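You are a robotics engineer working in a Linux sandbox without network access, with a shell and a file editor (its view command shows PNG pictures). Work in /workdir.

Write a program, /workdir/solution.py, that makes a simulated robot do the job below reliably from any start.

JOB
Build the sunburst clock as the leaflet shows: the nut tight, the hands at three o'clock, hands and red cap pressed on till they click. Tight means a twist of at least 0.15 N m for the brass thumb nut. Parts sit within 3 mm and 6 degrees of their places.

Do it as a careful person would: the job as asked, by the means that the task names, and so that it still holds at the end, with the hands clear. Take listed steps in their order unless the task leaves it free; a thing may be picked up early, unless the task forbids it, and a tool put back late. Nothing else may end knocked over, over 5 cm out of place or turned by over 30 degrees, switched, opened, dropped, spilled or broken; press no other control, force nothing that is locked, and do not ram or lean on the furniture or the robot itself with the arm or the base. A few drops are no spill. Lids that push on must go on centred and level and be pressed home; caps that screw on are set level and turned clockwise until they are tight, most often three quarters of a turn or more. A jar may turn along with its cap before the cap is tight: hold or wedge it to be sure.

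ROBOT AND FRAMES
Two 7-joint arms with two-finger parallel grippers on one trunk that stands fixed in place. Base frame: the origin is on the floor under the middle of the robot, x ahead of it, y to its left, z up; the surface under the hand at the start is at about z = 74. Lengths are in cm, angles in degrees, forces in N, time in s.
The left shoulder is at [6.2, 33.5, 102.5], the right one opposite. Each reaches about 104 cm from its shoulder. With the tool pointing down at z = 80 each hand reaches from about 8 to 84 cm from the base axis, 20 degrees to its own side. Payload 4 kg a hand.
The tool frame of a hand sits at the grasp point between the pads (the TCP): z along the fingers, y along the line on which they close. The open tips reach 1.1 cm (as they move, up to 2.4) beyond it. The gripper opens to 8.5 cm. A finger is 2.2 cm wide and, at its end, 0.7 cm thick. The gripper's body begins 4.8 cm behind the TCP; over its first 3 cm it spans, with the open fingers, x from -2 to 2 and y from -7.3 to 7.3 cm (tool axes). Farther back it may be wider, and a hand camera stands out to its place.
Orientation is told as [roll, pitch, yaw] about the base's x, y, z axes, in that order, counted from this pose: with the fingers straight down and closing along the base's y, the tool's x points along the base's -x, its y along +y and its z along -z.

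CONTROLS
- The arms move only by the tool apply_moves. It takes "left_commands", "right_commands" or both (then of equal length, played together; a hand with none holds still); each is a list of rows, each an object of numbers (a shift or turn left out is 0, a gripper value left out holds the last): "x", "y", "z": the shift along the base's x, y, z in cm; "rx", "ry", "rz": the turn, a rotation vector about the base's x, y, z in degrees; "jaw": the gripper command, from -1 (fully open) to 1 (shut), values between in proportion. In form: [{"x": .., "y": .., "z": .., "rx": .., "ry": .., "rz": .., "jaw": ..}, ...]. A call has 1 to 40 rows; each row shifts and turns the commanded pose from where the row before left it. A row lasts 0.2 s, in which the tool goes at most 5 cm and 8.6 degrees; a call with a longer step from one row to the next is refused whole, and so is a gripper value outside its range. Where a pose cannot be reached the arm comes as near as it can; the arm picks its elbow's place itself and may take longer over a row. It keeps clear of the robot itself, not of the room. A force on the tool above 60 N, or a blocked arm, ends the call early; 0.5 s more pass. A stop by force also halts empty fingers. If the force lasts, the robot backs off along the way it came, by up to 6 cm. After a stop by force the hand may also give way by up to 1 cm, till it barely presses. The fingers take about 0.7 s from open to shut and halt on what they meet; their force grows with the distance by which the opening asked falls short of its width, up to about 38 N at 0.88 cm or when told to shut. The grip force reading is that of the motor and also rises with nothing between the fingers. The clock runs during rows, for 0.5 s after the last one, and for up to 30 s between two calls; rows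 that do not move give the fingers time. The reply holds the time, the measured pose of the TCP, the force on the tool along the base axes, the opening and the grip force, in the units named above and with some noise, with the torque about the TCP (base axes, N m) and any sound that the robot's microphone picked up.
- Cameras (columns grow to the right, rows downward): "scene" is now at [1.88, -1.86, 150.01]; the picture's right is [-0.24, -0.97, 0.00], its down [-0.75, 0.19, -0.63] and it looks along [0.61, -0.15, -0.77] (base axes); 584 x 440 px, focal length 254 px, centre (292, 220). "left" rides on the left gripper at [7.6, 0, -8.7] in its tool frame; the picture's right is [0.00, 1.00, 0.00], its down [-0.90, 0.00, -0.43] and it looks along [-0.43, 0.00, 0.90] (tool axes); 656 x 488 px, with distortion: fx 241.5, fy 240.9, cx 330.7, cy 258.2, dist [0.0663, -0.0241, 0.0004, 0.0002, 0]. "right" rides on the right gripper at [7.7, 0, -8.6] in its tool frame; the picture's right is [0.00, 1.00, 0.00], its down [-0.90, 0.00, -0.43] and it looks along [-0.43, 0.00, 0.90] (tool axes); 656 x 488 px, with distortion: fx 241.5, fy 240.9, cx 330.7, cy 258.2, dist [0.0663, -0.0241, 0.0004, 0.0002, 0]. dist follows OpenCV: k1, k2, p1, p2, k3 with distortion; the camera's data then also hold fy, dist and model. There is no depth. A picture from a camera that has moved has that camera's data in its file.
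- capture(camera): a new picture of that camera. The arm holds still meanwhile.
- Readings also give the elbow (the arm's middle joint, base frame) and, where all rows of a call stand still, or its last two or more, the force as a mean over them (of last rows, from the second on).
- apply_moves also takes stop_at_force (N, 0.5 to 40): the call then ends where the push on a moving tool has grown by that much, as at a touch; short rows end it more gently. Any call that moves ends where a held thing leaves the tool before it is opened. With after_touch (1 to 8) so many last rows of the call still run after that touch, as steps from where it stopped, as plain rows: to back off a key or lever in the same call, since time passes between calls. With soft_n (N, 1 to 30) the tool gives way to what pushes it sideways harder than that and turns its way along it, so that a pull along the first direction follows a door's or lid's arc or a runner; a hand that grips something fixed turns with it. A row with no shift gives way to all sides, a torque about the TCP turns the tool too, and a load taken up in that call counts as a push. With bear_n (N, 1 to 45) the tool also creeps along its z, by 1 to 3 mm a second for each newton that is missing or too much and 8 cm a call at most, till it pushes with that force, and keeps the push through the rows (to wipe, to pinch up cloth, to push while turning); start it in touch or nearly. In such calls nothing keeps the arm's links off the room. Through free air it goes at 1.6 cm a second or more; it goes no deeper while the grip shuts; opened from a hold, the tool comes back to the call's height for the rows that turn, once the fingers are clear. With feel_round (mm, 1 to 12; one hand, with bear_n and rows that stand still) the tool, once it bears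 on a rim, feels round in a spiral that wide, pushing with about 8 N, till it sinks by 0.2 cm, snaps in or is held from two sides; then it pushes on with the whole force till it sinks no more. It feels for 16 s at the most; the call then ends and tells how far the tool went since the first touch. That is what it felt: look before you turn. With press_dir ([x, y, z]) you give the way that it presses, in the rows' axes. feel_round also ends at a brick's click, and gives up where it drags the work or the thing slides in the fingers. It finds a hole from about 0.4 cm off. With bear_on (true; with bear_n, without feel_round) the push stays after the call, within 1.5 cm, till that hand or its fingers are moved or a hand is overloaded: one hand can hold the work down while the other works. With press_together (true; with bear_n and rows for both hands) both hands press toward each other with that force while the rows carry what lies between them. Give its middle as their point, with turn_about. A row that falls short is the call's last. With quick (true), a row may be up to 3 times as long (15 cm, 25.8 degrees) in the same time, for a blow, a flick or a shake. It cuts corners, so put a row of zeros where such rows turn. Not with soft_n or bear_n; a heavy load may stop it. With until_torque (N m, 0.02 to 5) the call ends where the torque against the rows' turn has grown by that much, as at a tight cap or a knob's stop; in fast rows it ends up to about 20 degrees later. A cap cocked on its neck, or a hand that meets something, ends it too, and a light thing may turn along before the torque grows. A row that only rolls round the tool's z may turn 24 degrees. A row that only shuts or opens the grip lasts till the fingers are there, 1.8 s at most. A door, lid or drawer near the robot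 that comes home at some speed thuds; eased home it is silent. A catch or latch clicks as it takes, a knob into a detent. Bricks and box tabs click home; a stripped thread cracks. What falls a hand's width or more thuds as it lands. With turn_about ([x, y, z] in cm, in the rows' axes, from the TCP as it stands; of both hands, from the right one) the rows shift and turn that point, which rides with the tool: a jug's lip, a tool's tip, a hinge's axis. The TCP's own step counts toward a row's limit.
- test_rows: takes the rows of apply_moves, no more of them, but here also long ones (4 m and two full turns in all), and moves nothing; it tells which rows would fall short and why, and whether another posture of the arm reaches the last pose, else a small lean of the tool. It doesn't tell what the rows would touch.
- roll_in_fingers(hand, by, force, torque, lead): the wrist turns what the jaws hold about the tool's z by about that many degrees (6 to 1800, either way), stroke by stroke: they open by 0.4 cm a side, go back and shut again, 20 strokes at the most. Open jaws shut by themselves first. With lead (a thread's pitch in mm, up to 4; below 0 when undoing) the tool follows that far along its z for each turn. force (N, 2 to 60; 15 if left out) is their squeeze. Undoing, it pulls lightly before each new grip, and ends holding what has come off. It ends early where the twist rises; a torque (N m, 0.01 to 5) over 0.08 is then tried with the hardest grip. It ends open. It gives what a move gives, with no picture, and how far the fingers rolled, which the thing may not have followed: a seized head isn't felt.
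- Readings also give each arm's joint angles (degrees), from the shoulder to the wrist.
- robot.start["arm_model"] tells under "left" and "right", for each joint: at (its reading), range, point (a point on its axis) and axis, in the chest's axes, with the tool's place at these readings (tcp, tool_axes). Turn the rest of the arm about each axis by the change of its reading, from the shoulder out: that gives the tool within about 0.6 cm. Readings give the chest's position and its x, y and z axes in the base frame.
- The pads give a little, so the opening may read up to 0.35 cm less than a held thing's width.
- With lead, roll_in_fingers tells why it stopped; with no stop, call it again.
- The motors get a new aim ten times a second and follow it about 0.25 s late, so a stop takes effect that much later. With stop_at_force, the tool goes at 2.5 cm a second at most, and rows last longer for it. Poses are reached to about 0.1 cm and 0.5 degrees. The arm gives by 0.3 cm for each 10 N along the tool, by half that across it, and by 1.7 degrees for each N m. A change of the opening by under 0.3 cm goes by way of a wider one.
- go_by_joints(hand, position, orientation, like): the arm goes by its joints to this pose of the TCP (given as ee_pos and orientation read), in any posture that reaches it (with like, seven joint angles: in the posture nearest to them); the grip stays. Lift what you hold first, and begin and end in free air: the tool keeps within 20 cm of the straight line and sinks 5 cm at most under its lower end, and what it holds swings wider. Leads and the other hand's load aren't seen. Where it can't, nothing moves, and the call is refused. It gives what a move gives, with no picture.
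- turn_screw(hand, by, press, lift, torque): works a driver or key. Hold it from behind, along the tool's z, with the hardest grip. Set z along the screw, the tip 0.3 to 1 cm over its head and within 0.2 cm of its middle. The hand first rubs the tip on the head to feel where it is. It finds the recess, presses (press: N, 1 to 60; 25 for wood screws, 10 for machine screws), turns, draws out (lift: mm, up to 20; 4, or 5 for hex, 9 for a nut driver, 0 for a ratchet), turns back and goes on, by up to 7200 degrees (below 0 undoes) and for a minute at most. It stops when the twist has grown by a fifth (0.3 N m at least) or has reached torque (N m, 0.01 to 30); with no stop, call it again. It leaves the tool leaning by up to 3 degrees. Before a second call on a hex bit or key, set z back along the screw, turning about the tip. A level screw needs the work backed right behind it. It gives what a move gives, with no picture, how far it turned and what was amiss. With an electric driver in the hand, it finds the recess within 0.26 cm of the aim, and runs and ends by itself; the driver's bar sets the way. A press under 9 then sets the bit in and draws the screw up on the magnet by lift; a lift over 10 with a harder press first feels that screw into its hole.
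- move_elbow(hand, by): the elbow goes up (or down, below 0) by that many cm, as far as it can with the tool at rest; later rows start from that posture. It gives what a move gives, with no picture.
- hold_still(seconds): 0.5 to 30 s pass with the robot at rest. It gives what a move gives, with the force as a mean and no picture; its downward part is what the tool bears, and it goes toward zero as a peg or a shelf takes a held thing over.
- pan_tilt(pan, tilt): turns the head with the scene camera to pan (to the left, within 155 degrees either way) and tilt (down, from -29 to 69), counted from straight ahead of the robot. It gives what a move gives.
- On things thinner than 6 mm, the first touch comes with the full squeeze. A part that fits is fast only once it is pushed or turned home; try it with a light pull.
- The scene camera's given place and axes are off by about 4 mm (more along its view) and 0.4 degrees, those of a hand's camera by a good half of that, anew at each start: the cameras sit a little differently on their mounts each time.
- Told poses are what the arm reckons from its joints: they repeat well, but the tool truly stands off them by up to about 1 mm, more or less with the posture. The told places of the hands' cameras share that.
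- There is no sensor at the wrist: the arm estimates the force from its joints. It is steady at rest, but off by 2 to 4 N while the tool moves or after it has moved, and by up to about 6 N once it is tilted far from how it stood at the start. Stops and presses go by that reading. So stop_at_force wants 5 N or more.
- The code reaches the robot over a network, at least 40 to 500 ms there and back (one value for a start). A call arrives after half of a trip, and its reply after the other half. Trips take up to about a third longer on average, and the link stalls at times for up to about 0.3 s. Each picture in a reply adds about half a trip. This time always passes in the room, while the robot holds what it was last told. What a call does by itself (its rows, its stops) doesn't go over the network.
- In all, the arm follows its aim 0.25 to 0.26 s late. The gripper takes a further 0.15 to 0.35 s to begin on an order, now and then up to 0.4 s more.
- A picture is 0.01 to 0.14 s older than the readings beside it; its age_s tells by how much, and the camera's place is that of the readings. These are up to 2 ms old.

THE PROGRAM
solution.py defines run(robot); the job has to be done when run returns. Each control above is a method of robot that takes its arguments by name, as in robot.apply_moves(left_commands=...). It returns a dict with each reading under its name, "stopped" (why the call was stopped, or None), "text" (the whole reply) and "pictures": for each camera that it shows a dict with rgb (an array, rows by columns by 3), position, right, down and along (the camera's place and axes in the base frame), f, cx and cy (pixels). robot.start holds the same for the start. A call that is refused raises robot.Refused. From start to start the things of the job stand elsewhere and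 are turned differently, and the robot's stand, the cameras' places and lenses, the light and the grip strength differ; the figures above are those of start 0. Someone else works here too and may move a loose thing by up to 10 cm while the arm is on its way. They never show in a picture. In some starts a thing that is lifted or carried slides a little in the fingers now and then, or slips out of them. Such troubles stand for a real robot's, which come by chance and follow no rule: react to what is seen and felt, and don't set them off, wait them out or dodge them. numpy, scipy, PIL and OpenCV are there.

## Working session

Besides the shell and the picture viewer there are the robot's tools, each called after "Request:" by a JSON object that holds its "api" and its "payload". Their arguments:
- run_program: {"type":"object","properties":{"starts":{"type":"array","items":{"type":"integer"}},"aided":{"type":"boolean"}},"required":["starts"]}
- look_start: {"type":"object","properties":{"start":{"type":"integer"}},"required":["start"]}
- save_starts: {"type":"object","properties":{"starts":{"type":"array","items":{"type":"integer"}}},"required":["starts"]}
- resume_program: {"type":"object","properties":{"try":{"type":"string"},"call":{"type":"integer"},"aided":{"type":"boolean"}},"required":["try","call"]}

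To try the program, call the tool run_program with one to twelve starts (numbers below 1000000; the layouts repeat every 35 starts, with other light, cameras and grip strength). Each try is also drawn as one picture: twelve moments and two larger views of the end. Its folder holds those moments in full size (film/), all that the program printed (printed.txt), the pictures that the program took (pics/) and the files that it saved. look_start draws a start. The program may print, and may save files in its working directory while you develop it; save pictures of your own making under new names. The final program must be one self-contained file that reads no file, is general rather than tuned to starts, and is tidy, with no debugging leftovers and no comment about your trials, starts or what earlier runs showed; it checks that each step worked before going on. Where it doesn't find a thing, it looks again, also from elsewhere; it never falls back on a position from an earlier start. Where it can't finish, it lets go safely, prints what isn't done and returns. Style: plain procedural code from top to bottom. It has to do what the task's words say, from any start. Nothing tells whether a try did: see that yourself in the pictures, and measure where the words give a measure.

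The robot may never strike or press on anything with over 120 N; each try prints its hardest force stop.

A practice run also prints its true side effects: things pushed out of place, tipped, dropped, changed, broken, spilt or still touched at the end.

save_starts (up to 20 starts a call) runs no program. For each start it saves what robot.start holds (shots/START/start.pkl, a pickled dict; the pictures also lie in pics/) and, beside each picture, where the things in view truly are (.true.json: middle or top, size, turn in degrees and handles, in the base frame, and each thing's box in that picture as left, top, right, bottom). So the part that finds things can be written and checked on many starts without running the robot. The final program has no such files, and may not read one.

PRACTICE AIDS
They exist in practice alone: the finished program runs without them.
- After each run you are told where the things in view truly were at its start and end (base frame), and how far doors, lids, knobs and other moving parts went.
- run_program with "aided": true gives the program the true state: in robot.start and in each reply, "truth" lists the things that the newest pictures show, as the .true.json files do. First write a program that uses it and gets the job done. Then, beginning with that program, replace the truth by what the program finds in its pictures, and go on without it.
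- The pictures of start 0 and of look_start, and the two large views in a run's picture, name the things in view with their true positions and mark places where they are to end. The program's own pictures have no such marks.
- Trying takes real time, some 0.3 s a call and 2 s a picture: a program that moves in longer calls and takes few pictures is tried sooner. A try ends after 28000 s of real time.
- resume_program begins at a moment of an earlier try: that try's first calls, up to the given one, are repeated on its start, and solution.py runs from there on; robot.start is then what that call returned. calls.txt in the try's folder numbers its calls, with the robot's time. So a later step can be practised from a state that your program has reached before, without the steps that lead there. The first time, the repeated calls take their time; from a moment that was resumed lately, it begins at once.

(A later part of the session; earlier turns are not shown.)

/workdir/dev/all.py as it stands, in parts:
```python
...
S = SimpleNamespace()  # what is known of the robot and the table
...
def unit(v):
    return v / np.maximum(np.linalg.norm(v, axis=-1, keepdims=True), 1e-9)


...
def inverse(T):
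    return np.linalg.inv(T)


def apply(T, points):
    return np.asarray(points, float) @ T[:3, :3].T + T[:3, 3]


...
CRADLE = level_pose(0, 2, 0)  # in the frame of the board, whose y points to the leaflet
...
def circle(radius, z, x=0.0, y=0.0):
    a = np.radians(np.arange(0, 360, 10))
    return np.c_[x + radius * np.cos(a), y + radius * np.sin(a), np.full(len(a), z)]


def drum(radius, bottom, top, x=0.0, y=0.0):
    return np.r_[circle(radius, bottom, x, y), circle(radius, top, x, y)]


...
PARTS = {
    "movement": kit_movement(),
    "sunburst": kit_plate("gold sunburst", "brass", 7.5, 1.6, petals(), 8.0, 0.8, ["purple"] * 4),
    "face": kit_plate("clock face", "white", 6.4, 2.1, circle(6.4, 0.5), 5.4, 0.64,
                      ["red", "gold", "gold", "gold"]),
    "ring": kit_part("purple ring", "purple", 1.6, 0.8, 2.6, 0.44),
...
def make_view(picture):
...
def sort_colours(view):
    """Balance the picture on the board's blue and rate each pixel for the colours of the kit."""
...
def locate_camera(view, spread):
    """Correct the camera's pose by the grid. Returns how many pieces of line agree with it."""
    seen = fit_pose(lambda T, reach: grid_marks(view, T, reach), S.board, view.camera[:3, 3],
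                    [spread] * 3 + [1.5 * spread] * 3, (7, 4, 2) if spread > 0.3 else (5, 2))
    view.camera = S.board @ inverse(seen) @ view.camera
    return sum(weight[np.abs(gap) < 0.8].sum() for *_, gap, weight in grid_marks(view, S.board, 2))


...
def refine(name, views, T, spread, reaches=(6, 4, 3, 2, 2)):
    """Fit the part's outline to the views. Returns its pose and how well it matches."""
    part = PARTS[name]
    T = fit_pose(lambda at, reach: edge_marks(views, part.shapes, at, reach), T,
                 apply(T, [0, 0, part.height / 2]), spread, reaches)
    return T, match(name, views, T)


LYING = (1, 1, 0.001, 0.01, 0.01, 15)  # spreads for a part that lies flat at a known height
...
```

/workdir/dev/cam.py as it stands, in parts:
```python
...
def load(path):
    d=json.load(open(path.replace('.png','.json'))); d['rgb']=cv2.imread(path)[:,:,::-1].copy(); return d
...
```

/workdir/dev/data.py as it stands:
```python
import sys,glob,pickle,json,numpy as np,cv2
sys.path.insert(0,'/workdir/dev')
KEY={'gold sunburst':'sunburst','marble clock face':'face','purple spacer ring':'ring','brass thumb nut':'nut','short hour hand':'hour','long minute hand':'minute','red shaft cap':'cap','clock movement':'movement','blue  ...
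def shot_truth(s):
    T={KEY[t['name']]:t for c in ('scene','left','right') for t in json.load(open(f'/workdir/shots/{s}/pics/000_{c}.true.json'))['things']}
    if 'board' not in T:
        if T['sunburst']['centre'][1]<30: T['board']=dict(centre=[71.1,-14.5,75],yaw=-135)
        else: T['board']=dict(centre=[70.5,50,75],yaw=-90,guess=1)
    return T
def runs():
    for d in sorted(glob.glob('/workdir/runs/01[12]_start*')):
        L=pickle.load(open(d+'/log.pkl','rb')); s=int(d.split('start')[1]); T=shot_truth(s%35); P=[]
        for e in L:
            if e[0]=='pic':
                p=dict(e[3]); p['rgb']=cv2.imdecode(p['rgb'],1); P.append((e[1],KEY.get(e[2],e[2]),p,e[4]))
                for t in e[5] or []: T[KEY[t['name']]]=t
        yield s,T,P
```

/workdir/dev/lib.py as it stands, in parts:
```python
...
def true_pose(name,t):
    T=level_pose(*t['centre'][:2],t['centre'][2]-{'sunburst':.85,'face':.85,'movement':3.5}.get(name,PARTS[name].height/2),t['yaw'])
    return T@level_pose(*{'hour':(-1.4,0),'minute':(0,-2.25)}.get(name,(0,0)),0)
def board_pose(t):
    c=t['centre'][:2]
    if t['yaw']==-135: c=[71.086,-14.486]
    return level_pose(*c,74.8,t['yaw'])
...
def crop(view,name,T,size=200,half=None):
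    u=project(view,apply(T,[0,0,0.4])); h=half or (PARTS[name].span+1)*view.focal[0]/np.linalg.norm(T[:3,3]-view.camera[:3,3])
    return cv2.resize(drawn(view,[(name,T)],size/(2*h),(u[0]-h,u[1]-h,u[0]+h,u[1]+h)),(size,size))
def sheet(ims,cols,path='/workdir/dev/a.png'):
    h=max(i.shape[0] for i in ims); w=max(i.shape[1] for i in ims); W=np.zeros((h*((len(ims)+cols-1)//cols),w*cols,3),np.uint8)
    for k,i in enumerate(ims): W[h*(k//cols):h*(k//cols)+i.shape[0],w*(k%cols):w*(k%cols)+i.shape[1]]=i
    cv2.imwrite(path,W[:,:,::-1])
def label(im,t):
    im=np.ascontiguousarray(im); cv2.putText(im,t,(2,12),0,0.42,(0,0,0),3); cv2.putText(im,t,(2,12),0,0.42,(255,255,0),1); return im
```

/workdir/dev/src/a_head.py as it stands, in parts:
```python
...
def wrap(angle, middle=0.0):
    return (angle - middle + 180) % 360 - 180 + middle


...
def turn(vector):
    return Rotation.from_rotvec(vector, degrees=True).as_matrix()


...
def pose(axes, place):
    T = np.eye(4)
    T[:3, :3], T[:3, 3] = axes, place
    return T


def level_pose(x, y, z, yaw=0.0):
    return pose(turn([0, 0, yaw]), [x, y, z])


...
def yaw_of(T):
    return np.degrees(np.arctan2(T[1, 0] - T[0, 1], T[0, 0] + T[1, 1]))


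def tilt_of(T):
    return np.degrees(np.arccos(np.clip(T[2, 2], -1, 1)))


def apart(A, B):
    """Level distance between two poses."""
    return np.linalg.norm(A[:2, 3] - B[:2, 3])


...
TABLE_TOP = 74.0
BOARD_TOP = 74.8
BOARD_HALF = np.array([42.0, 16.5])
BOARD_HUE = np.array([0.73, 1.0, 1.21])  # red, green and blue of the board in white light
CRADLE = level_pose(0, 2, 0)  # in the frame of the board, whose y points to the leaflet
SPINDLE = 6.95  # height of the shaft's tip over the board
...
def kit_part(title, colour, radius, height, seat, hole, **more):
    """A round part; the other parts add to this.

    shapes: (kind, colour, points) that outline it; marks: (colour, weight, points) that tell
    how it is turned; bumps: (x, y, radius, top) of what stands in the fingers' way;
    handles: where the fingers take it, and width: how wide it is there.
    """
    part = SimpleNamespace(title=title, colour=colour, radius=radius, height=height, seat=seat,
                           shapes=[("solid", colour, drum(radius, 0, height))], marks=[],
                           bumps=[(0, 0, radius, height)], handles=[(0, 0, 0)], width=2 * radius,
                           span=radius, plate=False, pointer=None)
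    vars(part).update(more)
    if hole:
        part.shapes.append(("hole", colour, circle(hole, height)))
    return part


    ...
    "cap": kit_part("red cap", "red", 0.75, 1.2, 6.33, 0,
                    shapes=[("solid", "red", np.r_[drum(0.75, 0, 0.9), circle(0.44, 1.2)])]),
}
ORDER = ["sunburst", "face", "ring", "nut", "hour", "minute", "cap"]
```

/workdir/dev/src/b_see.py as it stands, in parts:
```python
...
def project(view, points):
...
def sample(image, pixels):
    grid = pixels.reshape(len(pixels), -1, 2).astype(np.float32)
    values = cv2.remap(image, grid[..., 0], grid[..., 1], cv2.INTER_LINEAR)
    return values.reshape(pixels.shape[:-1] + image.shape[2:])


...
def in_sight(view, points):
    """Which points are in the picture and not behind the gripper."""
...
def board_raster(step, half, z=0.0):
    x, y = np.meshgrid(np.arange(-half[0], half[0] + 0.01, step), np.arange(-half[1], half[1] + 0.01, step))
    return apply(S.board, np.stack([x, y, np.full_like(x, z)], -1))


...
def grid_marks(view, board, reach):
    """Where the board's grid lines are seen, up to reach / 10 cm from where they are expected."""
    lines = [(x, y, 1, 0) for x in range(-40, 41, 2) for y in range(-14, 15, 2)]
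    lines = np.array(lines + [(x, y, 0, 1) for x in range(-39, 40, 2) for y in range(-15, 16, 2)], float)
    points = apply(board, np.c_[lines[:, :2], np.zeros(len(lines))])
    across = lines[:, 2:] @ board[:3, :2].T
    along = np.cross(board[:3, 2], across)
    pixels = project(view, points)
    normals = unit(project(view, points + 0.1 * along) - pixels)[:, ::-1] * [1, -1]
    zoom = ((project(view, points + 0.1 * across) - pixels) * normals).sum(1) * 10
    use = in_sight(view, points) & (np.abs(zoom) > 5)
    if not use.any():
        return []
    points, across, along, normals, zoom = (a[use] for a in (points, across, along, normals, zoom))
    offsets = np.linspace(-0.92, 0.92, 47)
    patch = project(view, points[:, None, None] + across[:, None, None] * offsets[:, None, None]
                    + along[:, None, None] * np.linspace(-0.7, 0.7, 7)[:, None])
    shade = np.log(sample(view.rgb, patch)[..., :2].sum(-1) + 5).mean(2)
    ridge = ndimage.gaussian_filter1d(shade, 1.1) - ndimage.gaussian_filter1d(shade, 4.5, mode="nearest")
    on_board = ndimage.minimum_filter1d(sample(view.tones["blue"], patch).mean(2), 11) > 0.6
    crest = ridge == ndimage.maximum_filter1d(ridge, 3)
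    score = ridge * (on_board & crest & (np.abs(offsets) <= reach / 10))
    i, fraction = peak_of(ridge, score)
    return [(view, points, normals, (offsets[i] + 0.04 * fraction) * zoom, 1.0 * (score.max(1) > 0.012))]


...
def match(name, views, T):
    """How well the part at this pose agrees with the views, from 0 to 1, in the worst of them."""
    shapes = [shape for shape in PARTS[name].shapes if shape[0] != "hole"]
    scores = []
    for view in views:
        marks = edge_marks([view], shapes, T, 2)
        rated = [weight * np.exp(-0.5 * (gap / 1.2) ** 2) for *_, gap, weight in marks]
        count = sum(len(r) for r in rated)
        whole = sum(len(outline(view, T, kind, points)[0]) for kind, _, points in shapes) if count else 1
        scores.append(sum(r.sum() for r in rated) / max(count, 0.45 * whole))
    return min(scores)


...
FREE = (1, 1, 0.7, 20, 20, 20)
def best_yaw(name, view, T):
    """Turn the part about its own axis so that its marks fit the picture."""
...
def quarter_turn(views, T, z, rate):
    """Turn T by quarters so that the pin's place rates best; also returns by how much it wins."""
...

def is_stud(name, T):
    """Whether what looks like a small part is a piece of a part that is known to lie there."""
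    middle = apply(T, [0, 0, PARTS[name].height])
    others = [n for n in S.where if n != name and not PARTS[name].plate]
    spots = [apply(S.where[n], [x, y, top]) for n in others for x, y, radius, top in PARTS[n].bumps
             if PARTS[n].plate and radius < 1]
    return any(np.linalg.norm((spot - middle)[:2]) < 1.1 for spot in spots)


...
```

View /workdir/dev/a.png

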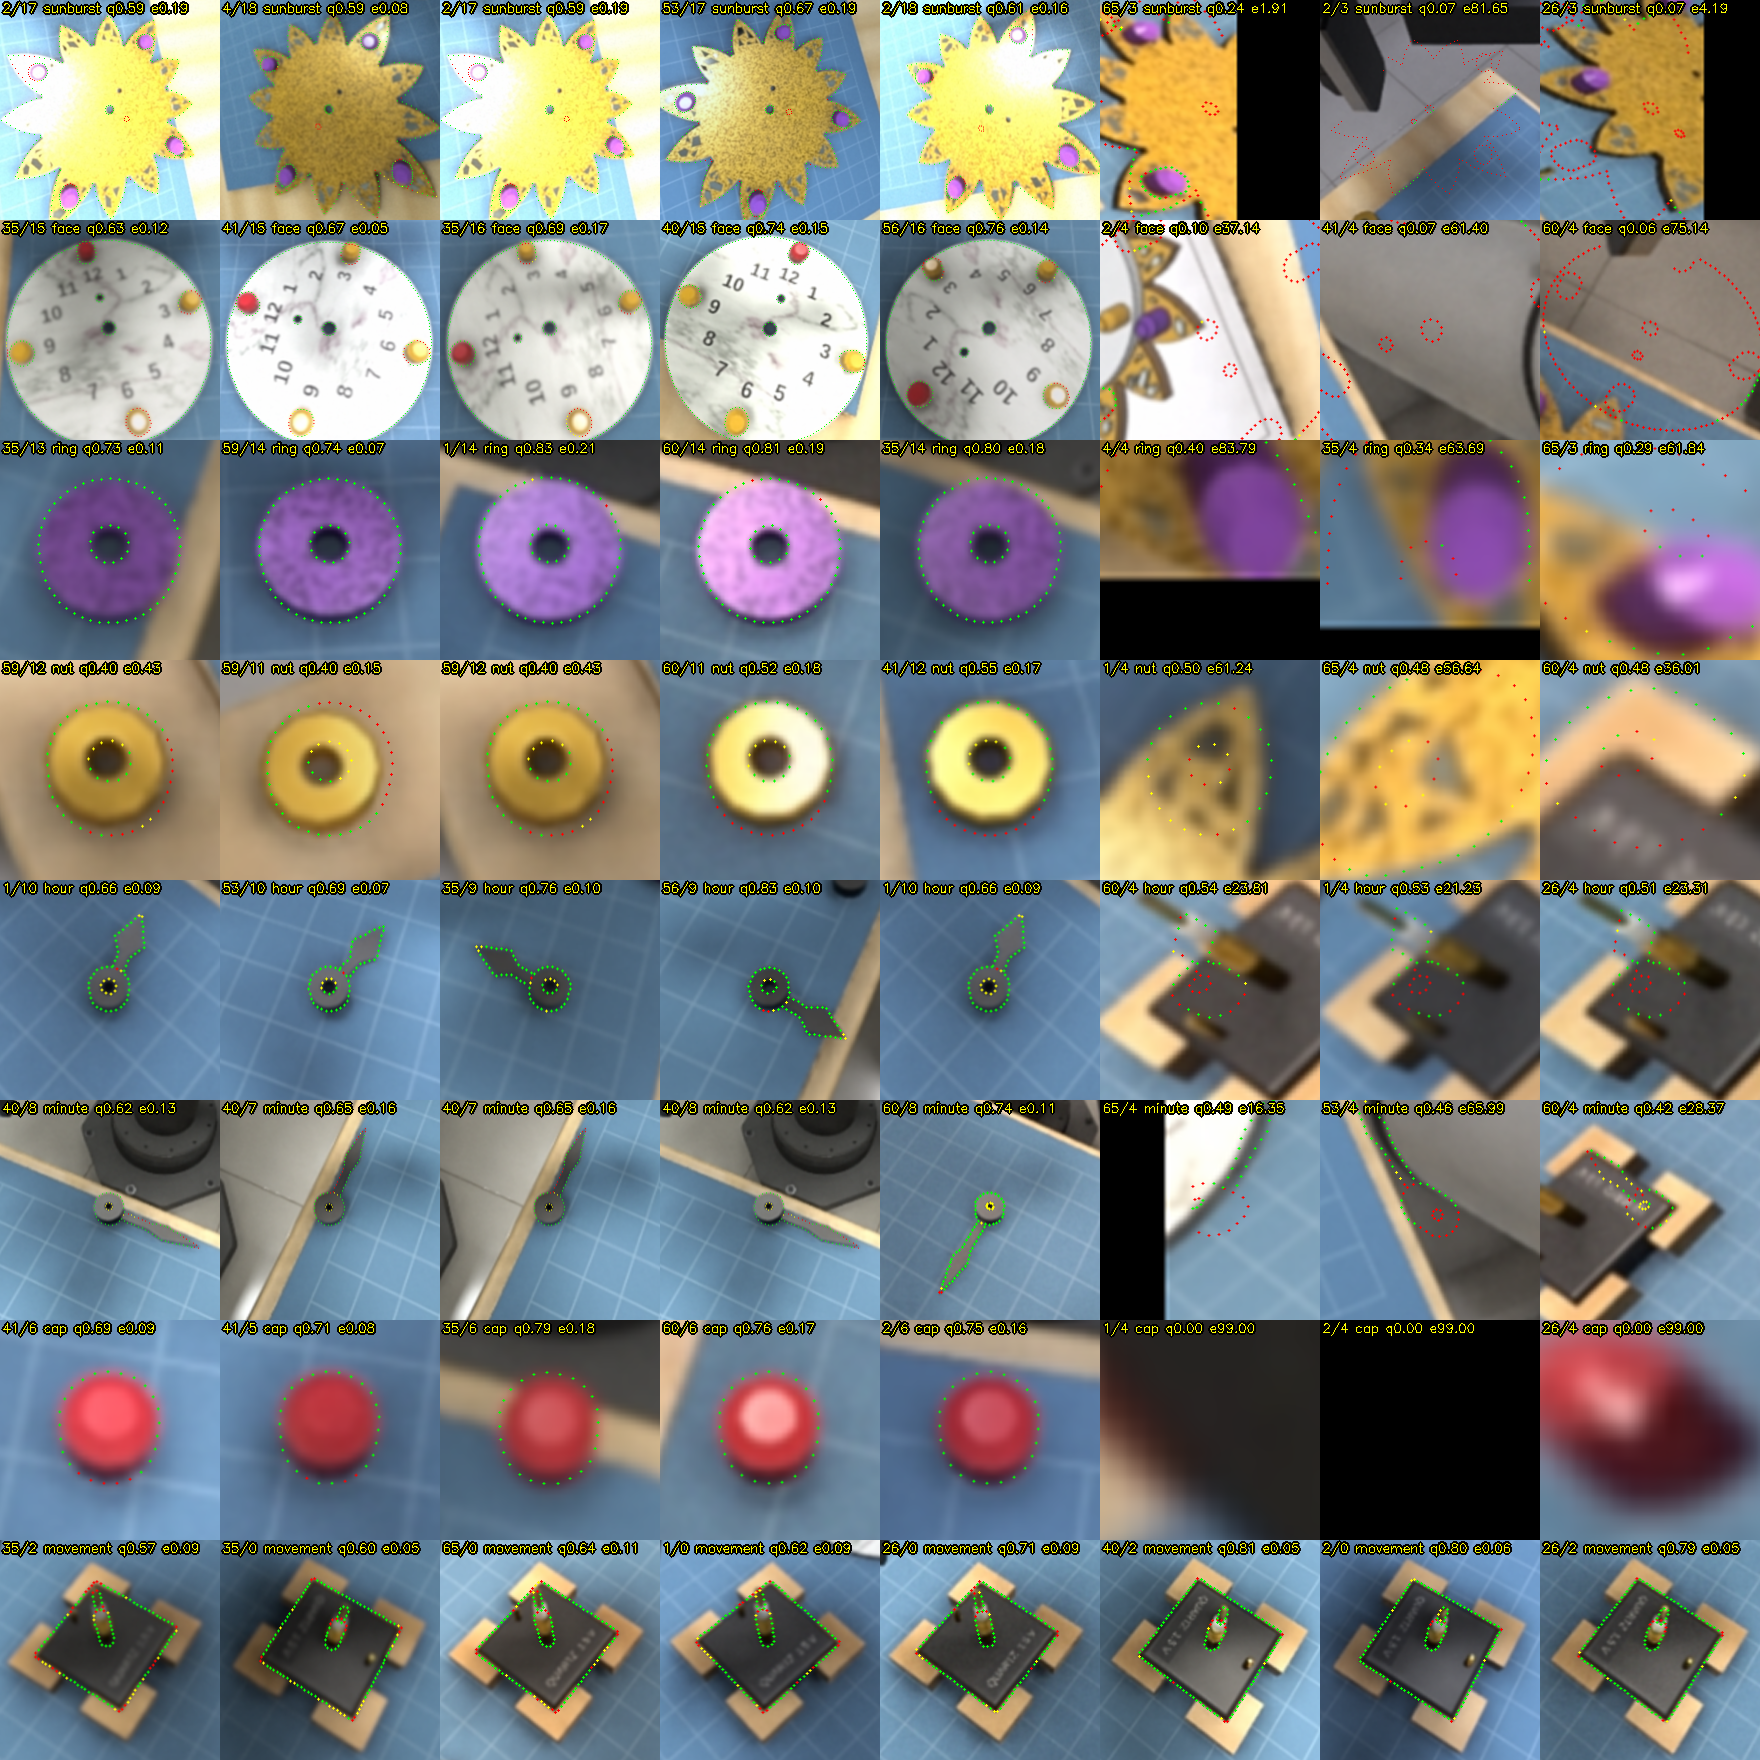

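```bash
cd /workdir/dev; cat > cache.py <<'E'
from lib import *
def cached():
    import os
    if not os.path.exists('/workdir/dev/cams.pkl'):
        C={}
        for s,T,P in runs():
            S.board=board_pose(T['board'])
            for k,(h,tag,p,M) in enumerate(P):
                v=make_view(p); v.tool=M; v.width=8.5; sort_colours(v); locate_camera(v,0.4); C[s,k]=v.camera
        pickle.dump(C,open('/workdir/dev/cams.pkl','wb'))
    C=pickle.load(open('/workdir/dev/cams.pkl','rb'))
    for s,T,P in runs():
        S.board=board_pose(T['board']); V=[]
        T.setdefault('movement',dict(centre=[*apply(S.board,[0,2,0])[:2],78.3],yaw=T['board']['yaw'],tilt=0))
        S.where={n:true_pose(n,T[n]) for n in ('sunburst','face','movement')}; S.done=[]
        for k,(h,tag,p,M) in enumerate(P):
            v=make_view(p); v.tool=M; v.width=8.5; v.camera=C[s,k]; sort_colours(v); V.append((tag,v))
        yield s,T,V
E
cat > t7.py <<'E'
from cache import *
R={}
var={n:[('as is',PARTS[n].shapes)] for n in PARTS}
for n in ('nut','ring','hour','minute'):
    p=PARTS[n]; top=('flat',p.colour,circle(p.radius,p.height))
    var[n]+=[('+top',p.shapes+[top]),('top only',[top]+p.shapes[1:]),('half',[('solid',p.colour,drum(p.radius,p.height/2,p.height))]+p.shapes[1:])]
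var['cap']+=[('z.3',[("solid", "red", np.r_[drum(0.75, 0.3, 0.9), circle(0.44, 1.2)])]),('z1',[("solid", "red", np.r_[drum(0.73, 0, 0.8), circle(0.44, 1.2)])])]
for s,T,V in cached():
    for tag,v in V:
        n='movement' if tag=='cal' else tag
        if n not in PARTS or T[n]['tilt'] or T[n]['centre'][2]<75.1: continue
        G=true_pose(n,T[n]); d=unit((v.camera[:3,3]-G[:3,3])[:2])
        if n=='movement': G=S.board@CRADLE
        for lab,sh in var[n]:
            PARTS[n].shapes=sh; E,q=refine(n,[v],G,LYING); e=(E[:3,3]-G[:3,3])[:2]
            R.setdefault((n,lab),[]).append((e@d,e@[d[1],-d[0]],q,*(S.board[:2,:2].T@e)))
for k,a in R.items():
    a=np.array(a); print(k,'toward cam %.3f+-%.3f side %.3f+-%.3f q %.2f min %.2f'%(a[:,0].mean(),a[:,0].std(),a[:,1].mean(),a[:,1].std(),a[:,2].mean(),a[:,2].min()),'board',a[:,3:].mean(0).round(3))
E
python3 t7.py
```

```text
('movement', 'as is') toward cam 0.060+-0.019 side -0.005+-0.017 q 0.72 min 0.58 board [-0.003 -0.001]
('minute', 'as is') toward cam -0.015+-0.053 side 0.005+-0.057 q 0.75 min 0.62 board [ 0.036 -0.035]
('minute', '+top') toward cam -0.017+-0.054 side 0.006+-0.059 q 0.76 min 0.64 board [ 0.038 -0.037]
('minute', 'top only') toward cam -0.018+-0.058 side 0.005+-0.059 q 0.75 min 0.58 board [ 0.041 -0.039]
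('minute', 'half') toward cam -0.008+-0.065 side 0.006+-0.059 q 0.73 min 0.58 board [ 0.039 -0.034]
('hour', 'as is') toward cam -0.011+-0.043 side -0.018+-0.045 q 0.79 min 0.67 board [-0.001 -0.05 ]
('hour', '+top') toward cam -0.013+-0.044 side -0.017+-0.046 q 0.78 min 0.69 board [ 0.001 -0.051]
('hour', 'top only') toward cam -0.016+-0.045 side -0.016+-0.047 q 0.79 min 0.71 board [ 0.004 -0.054]
('hour', 'half') toward cam -0.013+-0.052 side -0.018+-0.047 q 0.76 min 0.71 board [ 0.001 -0.056]
('nut', 'as is') toward cam 0.039+-0.070 side 0.061+-0.037 q 0.56 min 0.48 board [0.088 0.024]
('nut', '+top') toward cam 0.033+-0.072 side 0.066+-0.036 q 0.67 min 0.59 board [0.092 0.023]
('nut', 'top only') toward cam 0.004+-0.073 side 0.068+-0.032 q 0.79 min 0.61 board [0.093 0.004]
('nut', 'half') toward cam -0.002+-0.085 side 0.062+-0.038 q 0.64 min 0.55 board [0.102 0.   ]
('ring', 'as is') toward cam -0.049+-0.087 side 0.037+-0.068 q 0.80 min 0.73 board [ 0.073 -0.072]
('ring', '+top') toward cam -0.031+-0.073 side 0.039+-0.067 q 0.85 min 0.78 board [ 0.069 -0.059]
('ring', 'top only') toward cam -0.021+-0.071 side 0.039+-0.067 q 0.93 min 0.87 board [ 0.067 -0.052]
('ring', 'half') toward cam -0.058+-0.076 side 0.039+-0.069 q 0.90 min 0.83 board [ 0.073 -0.075]
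('face', 'as is') toward cam 0.059+-0.048 side 0.029+-0.048 q 0.78 min 0.67 board [0.018 0.072]
('sunburst', 'as is') toward cam -0.020+-0.053 side 0.047+-0.083 q 0.64 min 0.58 board [-0.096 -0.012]
('cap', 'as is') toward cam -0.063+-0.059 side 0.034+-0.061 q 0.75 min 0.69 board [ 0.074 -0.066]
('cap', 'z.3') toward cam -0.073+-0.064 side 0.032+-0.061 q 0.87 min 0.82 board [ 0.081 -0.069]
('cap', 'z1') toward cam -0.116+-0.060 side 0.033+-0.062 q 0.87 min 0.82 board [ 0.09  -0.089]
```

```bash
cd /workdir/dev; cat > t7.py <<'E'
from cache import *
R={}
var={n:[('as is',PARTS[n].shapes)] for n in PARTS}
for n in ('nut','ring','hour','minute'):
    p=PARTS[n]; top=('flat',p.colour,circle(p.radius,p.height))
    var[n]+=[('+top',p.shapes+[top]),('top only',[top]+p.shapes[1:])]
var['cap']+=[('z.3',[("solid", "red", np.r_[drum(0.75, 0.3, 0.9), circle(0.44, 1.2)])]),('z1.0',[("solid", "red", np.r_[drum(0.75, 0.2, 1.0), circle(0.44, 1.2)])]),('+flat',PARTS['cap'].shapes+[('flat','red',circle(0.44,1.2))])]
f=PARTS['face'].shapes
var['face']+=[('solid',[('solid','white',drum(6.4,0,.5))]+f[1:]),('half',[('solid','white',drum(6.4,.25,.5))]+f[1:])]
A=[]
for s,T,V in cached():
    for tag,v in V:
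        n='movement' if tag=='cal' else tag
        if n not in PARTS or T[n]['tilt'] or T[n]['centre'][2]<75.1: continue
        G=true_pose(n,T[n]); d=unit((v.camera[:3,3]-G[:3,3])[:2])
        if n=='movement': G=S.board@CRADLE
        for lab,sh in var[n]:
            PARTS[n].shapes=sh; E,q=refine(n,[v],G,LYING); e=(E[:3,3]-G[:3,3])[:2]; Rb=S.board[:2,:2]
            A.append((n,lab,Rb.T@e,Rb.T@d,apply(inverse(S.board),G[:3,3])[:2],q))
a=[x for x in A if x[1]=='as is']; e=np.array([x[2] for x in a]); p=np.array([x[4] for x in a])
c=[np.polyfit(p[:,i],e[:,i],1) for i in (0,1)]; print(c)
for n,lab,e,d,p,q in A:
    e=e-[np.polyval(c[i],p[i]) for i in (0,1)]; R.setdefault((n,lab),[]).append((e@d,e@[d[1],-d[0]],q))
for k,a in R.items():
    a=np.array(a); print(k,'toward cam %.3f+-%.3f side %.3f+-%.3f q %.2f min %.2f'%(a[:,0].mean(),a[:,0].std(),a[:,1].mean(),a[:,1].std(),a[:,2].mean(),a[:,2].min()))
E
python3 t7.py
```

```text
[array([ 0.00268861, -0.0216293 ]), array([0.00554813, 0.00335043])]
('movement', 'as is') toward cam 0.058+-0.027 side -0.005+-0.028 q 0.72 min 0.58
('minute', 'as is') toward cam 0.022+-0.039 side 0.001+-0.041 q 0.75 min 0.62
('minute', '+top') toward cam 0.019+-0.038 side 0.001+-0.042 q 0.76 min 0.64
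('minute', 'top only') toward cam 0.018+-0.037 side 0.001+-0.042 q 0.75 min 0.58
('hour', 'as is') toward cam 0.020+-0.029 side -0.009+-0.029 q 0.79 min 0.67
('hour', '+top') toward cam 0.018+-0.027 side -0.008+-0.029 q 0.78 min 0.69
('hour', 'top only') toward cam 0.015+-0.027 side -0.007+-0.029 q 0.79 min 0.71
('nut', 'as is') toward cam 0.044+-0.026 side 0.009+-0.026 q 0.56 min 0.48
('nut', '+top') toward cam 0.038+-0.025 side 0.014+-0.026 q 0.67 min 0.59
('nut', 'top only') toward cam 0.008+-0.030 side 0.016+-0.026 q 0.79 min 0.61
('ring', 'as is') toward cam -0.028+-0.035 side 0.000+-0.023 q 0.80 min 0.73
('ring', '+top') toward cam -0.010+-0.022 side 0.002+-0.023 q 0.85 min 0.78
('ring', 'top only') toward cam 0.001+-0.020 side 0.003+-0.022 q 0.93 min 0.87
('face', 'as is') toward cam 0.045+-0.029 side 0.005+-0.029 q 0.78 min 0.67
('face', 'solid') toward cam 0.045+-0.029 side 0.005+-0.029 q 0.78 min 0.67
('face', 'half') toward cam 0.045+-0.029 side 0.005+-0.029 q 0.78 min 0.67
('sunburst', 'as is') toward cam 0.007+-0.037 side 0.018+-0.035 q 0.64 min 0.58
('cap', 'as is') toward cam -0.027+-0.031 side 0.014+-0.021 q 0.75 min 0.69
('cap', 'z.3') toward cam -0.036+-0.030 side 0.013+-0.022 q 0.87 min 0.82
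('cap', 'z1.0') toward cam -0.002+-0.032 side 0.014+-0.021 q 0.78 min 0.68
('cap', '+flat') toward cam -0.177+-0.039 side 0.011+-0.023 q 0.60 min 0.55
```

```bash
cd /workdir/dev; python3 - <<'E'
import re
p='src/a_head.py'; s=open(p).read()
s=s.replace('''CRADLE = level''','''GRID = np.array([0.9973, 0.9945])  # the lines lie two such units apart
CRADLE = level''')
s=s.replace('''shapes=[("solid", colour, drum(radius, 0, height))], marks=[],
                           bumps''','''shapes=[("solid", colour, drum(radius, 0, height)),
                                   ("flat", colour, circle(radius, height))], marks=[],
                           bumps''')
s=s.replace("np.r_[drum(0.75, 0, 0.9), circle(0.44, 1.2)]","np.r_[drum(0.75, 0.1, 0.97), circle(0.44, 1.2)]")
open(p,'w').write(s)
p='src/b_see.py'; s=open(p).read()
s=s.replace("np.c_[lines[:, :2], np.zeros(len(lines))]","np.c_[lines[:, :2] * GRID, np.zeros(len(lines))]")
s=s.replace('''    shapes = [shape for shape in PARTS[name].shapes if shape[0] != "hole"]
    scores = []''','''    shapes = [shape for shape in PARTS[name].shapes if shape[0] != "hole" or not on_shaft(T)]
    scores = []''')
i=s.index('def is_stud')
s=s[:i]+'''def on_shaft(T):
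    return "movement" in S.where and apart(T, S.where["movement"]) < 0.6


def height_at(points, margin=0.0, skip=None):
    """Top of the known things within the margin of these points, the leaflet included."""
    x, y, _ = np.moveaxis(apply(inverse(S.board), points), -1, 0)
    over_board = (np.abs(x) < BOARD_HALF[0] + margin) & (np.abs(y) < BOARD_HALF[1] + margin)
    top = np.maximum(np.where(over_board, BOARD_TOP, TABLE_TOP),
                     np.where(np.abs(x) < 30 + margin, TABLE_TOP + 2 * (y + margin - 19.5), 0))
    for name, T in S.where.items():
        for bump_x, bump_y, radius, height in PARTS[name].bumps if name != skip else []:
            bump = apply(T, [bump_x, bump_y, height])
            near = np.hypot(points[..., 0] - bump[0], points[..., 1] - bump[1]) < radius + margin
            top = np.maximum(top, near * (max(bump[2], T[2, 3]) + radius * np.linalg.norm(T[2, :2])))
    return top


def resting_place(name, view, point):
    """Where the part lies whose top is seen in line with this point: on the clock, board or table."""
    eye, part = view.camera[:3, 3], PARTS[name]

    def lying_at(z):
        place = eye + (point - eye) * (z + part.height - eye[2]) / (point[2] - eye[2])
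        return level_pose(*place[:2], z, yaw_of(S.board))

    levels = [(part.seat, 0.6)] if "movement" in S.where else []
    levels += [(PARTS[n].seat + 0.5, PARTS[n].span - 1) for n in ("face", "sunburst") if n in S.done and n != name]
    for height, radius in levels:
        if apart(lying_at(BOARD_TOP + height), S.where["movement"]) < radius:
            return lying_at(BOARD_TOP + height)
    over_board = (np.abs(apply(inverse(S.board), point)[:2]) < BOARD_HALF + part.radius / 2).all()
    return lying_at(BOARD_TOP if over_board else TABLE_TOP)


def detect(name, view):
    """Look for a part in the whole picture. Returns its pose, as if it lay flat, and its match."""
    part, step = PARTS[name], 0.5 if PARTS[name].radius > 2 else 0.2
    spots = board_raster(step, BOARD_HALF + [9, 5], part.height)
    seen = in_sight(view, spots) & (np.linalg.norm(spots - view.camera[:3, 3], axis=-1) < 55)
    seen = seen.astype(np.float32)
    tone = sample(view.tones[part.colour], project(view, spots)) * seen
    inner = part.span - 1 if name == "sunburst" else part.radius + 0.45
    n = int((inner + 1) / step) + 1
    radius = step * np.hypot(*np.mgrid[-n:n + 1, -n:n + 1])
    contrast = 0
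    for sign, kernel in ((1, radius < part.radius), (-1, (radius > inner) & (radius < inner + 1))):
        kernel = (kernel / kernel.sum()).astype(np.float32)
        sums = [cv2.filter2D(a, -1, kernel, borderType=cv2.BORDER_CONSTANT) for a in (tone, seen)]
        contrast = contrast + sign * sums[0] / np.maximum(sums[1], 0.7 if sign > 0 else 0.2)
    peaks = np.argwhere((contrast == ndimage.maximum_filter(contrast, n)) & (contrast > 0.12))
    peaks = sorted(peaks, key=lambda p: -contrast[tuple(p)])[:3 if part.radius > 2 else 10]
    rival = {"hour": "minute", "minute": "hour"}.get(name)
    best = None, 0.0
    for peak in peaks:
        start = resting_place(name, view, spots[tuple(peak)])
        T, score = refine(name, [view], best_yaw(name, view, start), LYING)
        score *= in_sight(view, apply(T, circle(part.radius, part.height))).mean() ** 0.5
        if not on_shaft(T) and height_at(T[:3, 3], 0.3, name) > max(T[2, 3], BOARD_TOP) + 0.3:
            score *= 0.5
        if score > best[1]:
            if not rival or refine(rival, [view], best_yaw(rival, view, start), LYING)[1] < score:
                best = T, score
    return best


def measure(name, views, sightings):
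    """The part's pose from two views in which it was sighted, however it lies, and its match."""
    part = PARTS[name]
    middle = np.array([0, 0, part.height / 2])
    eyes = [view.camera[:3, 3] for view in views]
    ways = [unit(apply(T, 1.4 * middle) - eye) for T, eye in zip(sightings, eyes)]
    across = [np.eye(3) - np.outer(way, way) for way in ways]
    centre = np.linalg.solve(sum(across), sum(a @ eye for a, eye in zip(across, eyes))) - 0.4 * middle
    level, level_score = refine(name, views, sightings[-1], LYING)
    tilts = [[0, 0, 0]]
    if not part.plate:
        tilts += [t * turn([0, 0, a])[0] for t in (30, 90) for a in range(0, 360, 60)]
    axes = [turn(tilt) @ sightings[-1][:3, :3] for tilt in tilts]
    if part.pointer is not None:
        axes.append(axes[0] @ turn(180 * turn([0, 0, part.pointer])[:, 0]))
    T, score = max((refine(name, views, pose(R, centre - R @ middle), FREE) for R in axes), key=lambda f: f[1])
    if level_score > score - 0.04 and not (part.plate and tilt_of(T) > 1.5):
        T, score = level, level_score
    if name == "sunburst":
        T, lead = quarter_turn(views, T, 0.5, hole_darkness)
        score *= lead > 0.08
    return T, score


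'''
open(p,'w').write(s)
E
rm -f cams.pkl; cat > t8.py <<'E'
from cache import *
import time
t0=time.time(); ims=[]; R={}; F={}
for s,T,V in cached():
    for name in ORDER:
        G=true_pose(name,T[name])
        for tag,v in V:
            if tag in('survey','cal'):
                E,q=detect(name,v)
                if E is not None: F.setdefault((name,apart(E,G)<1.2),[]).append(q)
        vs=[v for tag,v in V if tag==name]; d=[detect(name,v) for v in vs]
        E,q=measure(name,vs,[x[0] for x in d]); m=[0,0,{'sunburst':.85,'face':.85}.get(name,PARTS[name].height/2)]
        e=apply(E,m)-apply(G,m); dy=wrap(yaw_of(E)-yaw_of(G))*bool(PARTS[name].marks)
        R.setdefault(name,[]).append((q,min(x[1] for x in d),np.linalg.norm(e[:2]),abs(e[2]),abs(dy)))
        if T[name]['tilt'] or tilt_of(E)>0.5 or abs(e[2])>0.1:
            print(s,name,'true tilt',T[name]['tilt'],'est %.1f'%tilt_of(E),e.round(2),'q %.2f'%q,[round(x[1],2) for x in d]); ims+=[label(crop(v,name,E),f'{s} {name}') for v in vs]
for n,a in R.items():
    a=np.array(a); print(n,'q min %.2f det min %.2f'%(a[:,0].min(),a[:,1].min()),'max err',a[:,2:].max(0).round(2),'| survey true',np.percentile(F[n,True],[0,10,50]).round(2),'false',np.sort(F.get((n,False),[0]))[-3:].round(2))
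print(time.time()-t0); sheet(ims,8)
E
python3 t8.py
```

```text
1 nut true tilt 0 est 9.5 [ 0.02  0.01 -0.1 ] q 0.67 [np.float64(0.61), np.float64(0.65)]
1 cap true tilt 41 est 31.5 [ 0.01  0.1  -0.12] q 0.90 [np.float64(0.87), np.float64(0.78)]
2 sunburst true tilt 0 est 5.7 [ 0.07  0.06 -0.53] q 0.41 [np.float64(0.19), np.float64(0.6)]
2 nut true tilt 0 est 5.9 [-0.    0.03 -0.23] q 0.70 [np.float64(0.63), np.float64(0.66)]
2 cap true tilt 0 est 87.4 [ 0.   -0.    0.07] q 0.81 [np.float64(0.71), np.float64(0.75)]
26 ring true tilt 21 est 20.0 [-0.    0.03  0.02] q 0.87 [np.float64(0.76), np.float64(0.74)]
26 nut true tilt 24 est 0.0 [-0.01 -0.09 -0.45] q 0.71 [np.float64(0.76), np.float64(0.71)]
26 cap true tilt 0 est 96.1 [-0.03  0.02  0.07] q 0.84 [np.float64(0.76), np.float64(0.73)]
4 nut true tilt 0 est 7.5 [ 0.09 -0.02 -0.16] q 0.71 [np.float64(0.68), np.float64(0.62)]
4 cap true tilt 0 est 92.4 [0.05 0.   0.08] q 0.81 [np.float64(0.75), np.float64(0.71)]
35 face true tilt 0 est 0.6 [ 0.12 -0.01  0.06] q 0.75 [np.float64(0.7), np.float64(0.75)]
35 nut true tilt 0 est 5.1 [ 0.06  0.01 -0.15] q 0.69 [np.float64(0.76), np.float64(0.64)]
35 cap true tilt 0 est 80.8 [0.02 0.03 0.03] q 0.78 [np.float64(0.71), np.float64(0.78)]
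40 nut true tilt 0 est 10.8 [ 0.01  0.03 -0.18] q 0.66 [np.float64(0.61), np.float64(0.58)]
40 cap true tilt 0 est 95.9 [-0.02  0.01  0.11] q 0.87 [np.float64(0.79), np.float64(0.79)]
41 ring true tilt 27 est 22.5 [ 0.03 -0.   -0.09] q 0.82 [np.float64(0.75), np.float64(0.83)]
41 nut true tilt 0 est 6.0 [ 0.04 -0.03 -0.14] q 0.68 [np.float64(0.69), np.float64(0.62)]
41 cap true tilt 0 est 90.2 [-0.    0.01  0.09] q 0.80 [np.float64(0.66), np.float64(0.68)]
53 ring true tilt 26 est 25.8 [ 0.05  0.04 -0.08] q 0.79 [np.float64(0.56), np.float64(0.73)]
53 nut true tilt 0 est 6.6 [ 0.04  0.04 -0.16] q 0.74 [np.float64(0.71), np.float64(0.69)]
53 cap true tilt 0 est 58.9 [-0.02  0.03  0.05] q 0.80 [np.float64(0.7), np.float64(0.73)]
56 ring true tilt 17 est 16.5 [0.04 0.04 0.  ] q 0.84 [np.float64(0.8), np.float64(0.79)]
56 nut true tilt 0 est 13.5 [-0.07 -0.01 -0.16] q 0.72 [np.float64(0.73), np.float64(0.65)]
56 cap true tilt 0 est 90.4 [-0.    0.01  0.07] q 0.80 [np.float64(0.69), np.float64(0.7)]
59 nut true tilt 0 est 27.2 [-0.1   0.1  -0.39] q 0.62 [np.float64(0.51), np.float64(0.59)]
59 cap true tilt 0 est 98.1 [0.05 0.01 0.05] q 0.82 [np.float64(0.72), np.float64(0.71)]
60 face true tilt 6 est 5.4 [-0.04  0.02  0.07] q 0.80 [np.float64(0.58), np.float64(0.62)]
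60 nut true tilt 0 est 9.1 [ 0.02 -0.   -0.14] q 0.65 [np.float64(0.55), np.float64(0.62)]
60 cap true tilt 0 est 60.0 [-0.04  0.02  0.15] q 0.84 [np.float64(0.73), np.float64(0.72)]
65 ring true tilt 24 est 6.3 [-0.    0.01 -0.27] q 0.76 [np.float64(0.9), np.float64(0.69)]
65 nut true tilt 0 est 10.3 [ 0.02  0.   -0.12] q 0.64 [np.float64(0.58), np.float64(0.58)]
65 cap true tilt 0 est 59.9 [-0.04  0.03  0.11] q 0.81 [np.float64(0.75), np.float64(0.73)]
sunburst q min 0.41 det min 0.19 max err [0.09 0.53 0.46] | survey true [0.05 0.23 0.65] false [0.13 0.13 0.17]
face q min 0.75 det min 0.58 max err [0.12 0.07 0.55] | survey true [0.14 0.42 0.66] false [0.08 0.09 0.1 ]
ring q min 0.76 det min 0.56 max err [0.06 0.27 0.  ] | survey true [0.44 0.52 0.8 ] false [0.14 0.16 0.2 ]
nut q min 0.62 det min 0.51 max err [0.14 0.45 0.  ] | survey true [0.45 0.53 0.66] false [0.23 0.23 0.23]
hour q min 0.61 det min 0.60 max err [0.09 0.   0.51] | survey true [0.48 0.62 0.68] false [0.29 0.29 0.34]
minute q min 0.58 det min 0.59 max err [0.12 0.   0.6 ] | survey true [0.62 0.64 0.69] false [0.37 0.37 0.41]
cap q min 0.78 det min 0.66 max err [0.1  0.15 0.  ] | survey true [0.55 0.65 0.81] false [0.33 0.33 0.33]
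184.0697238445282
```

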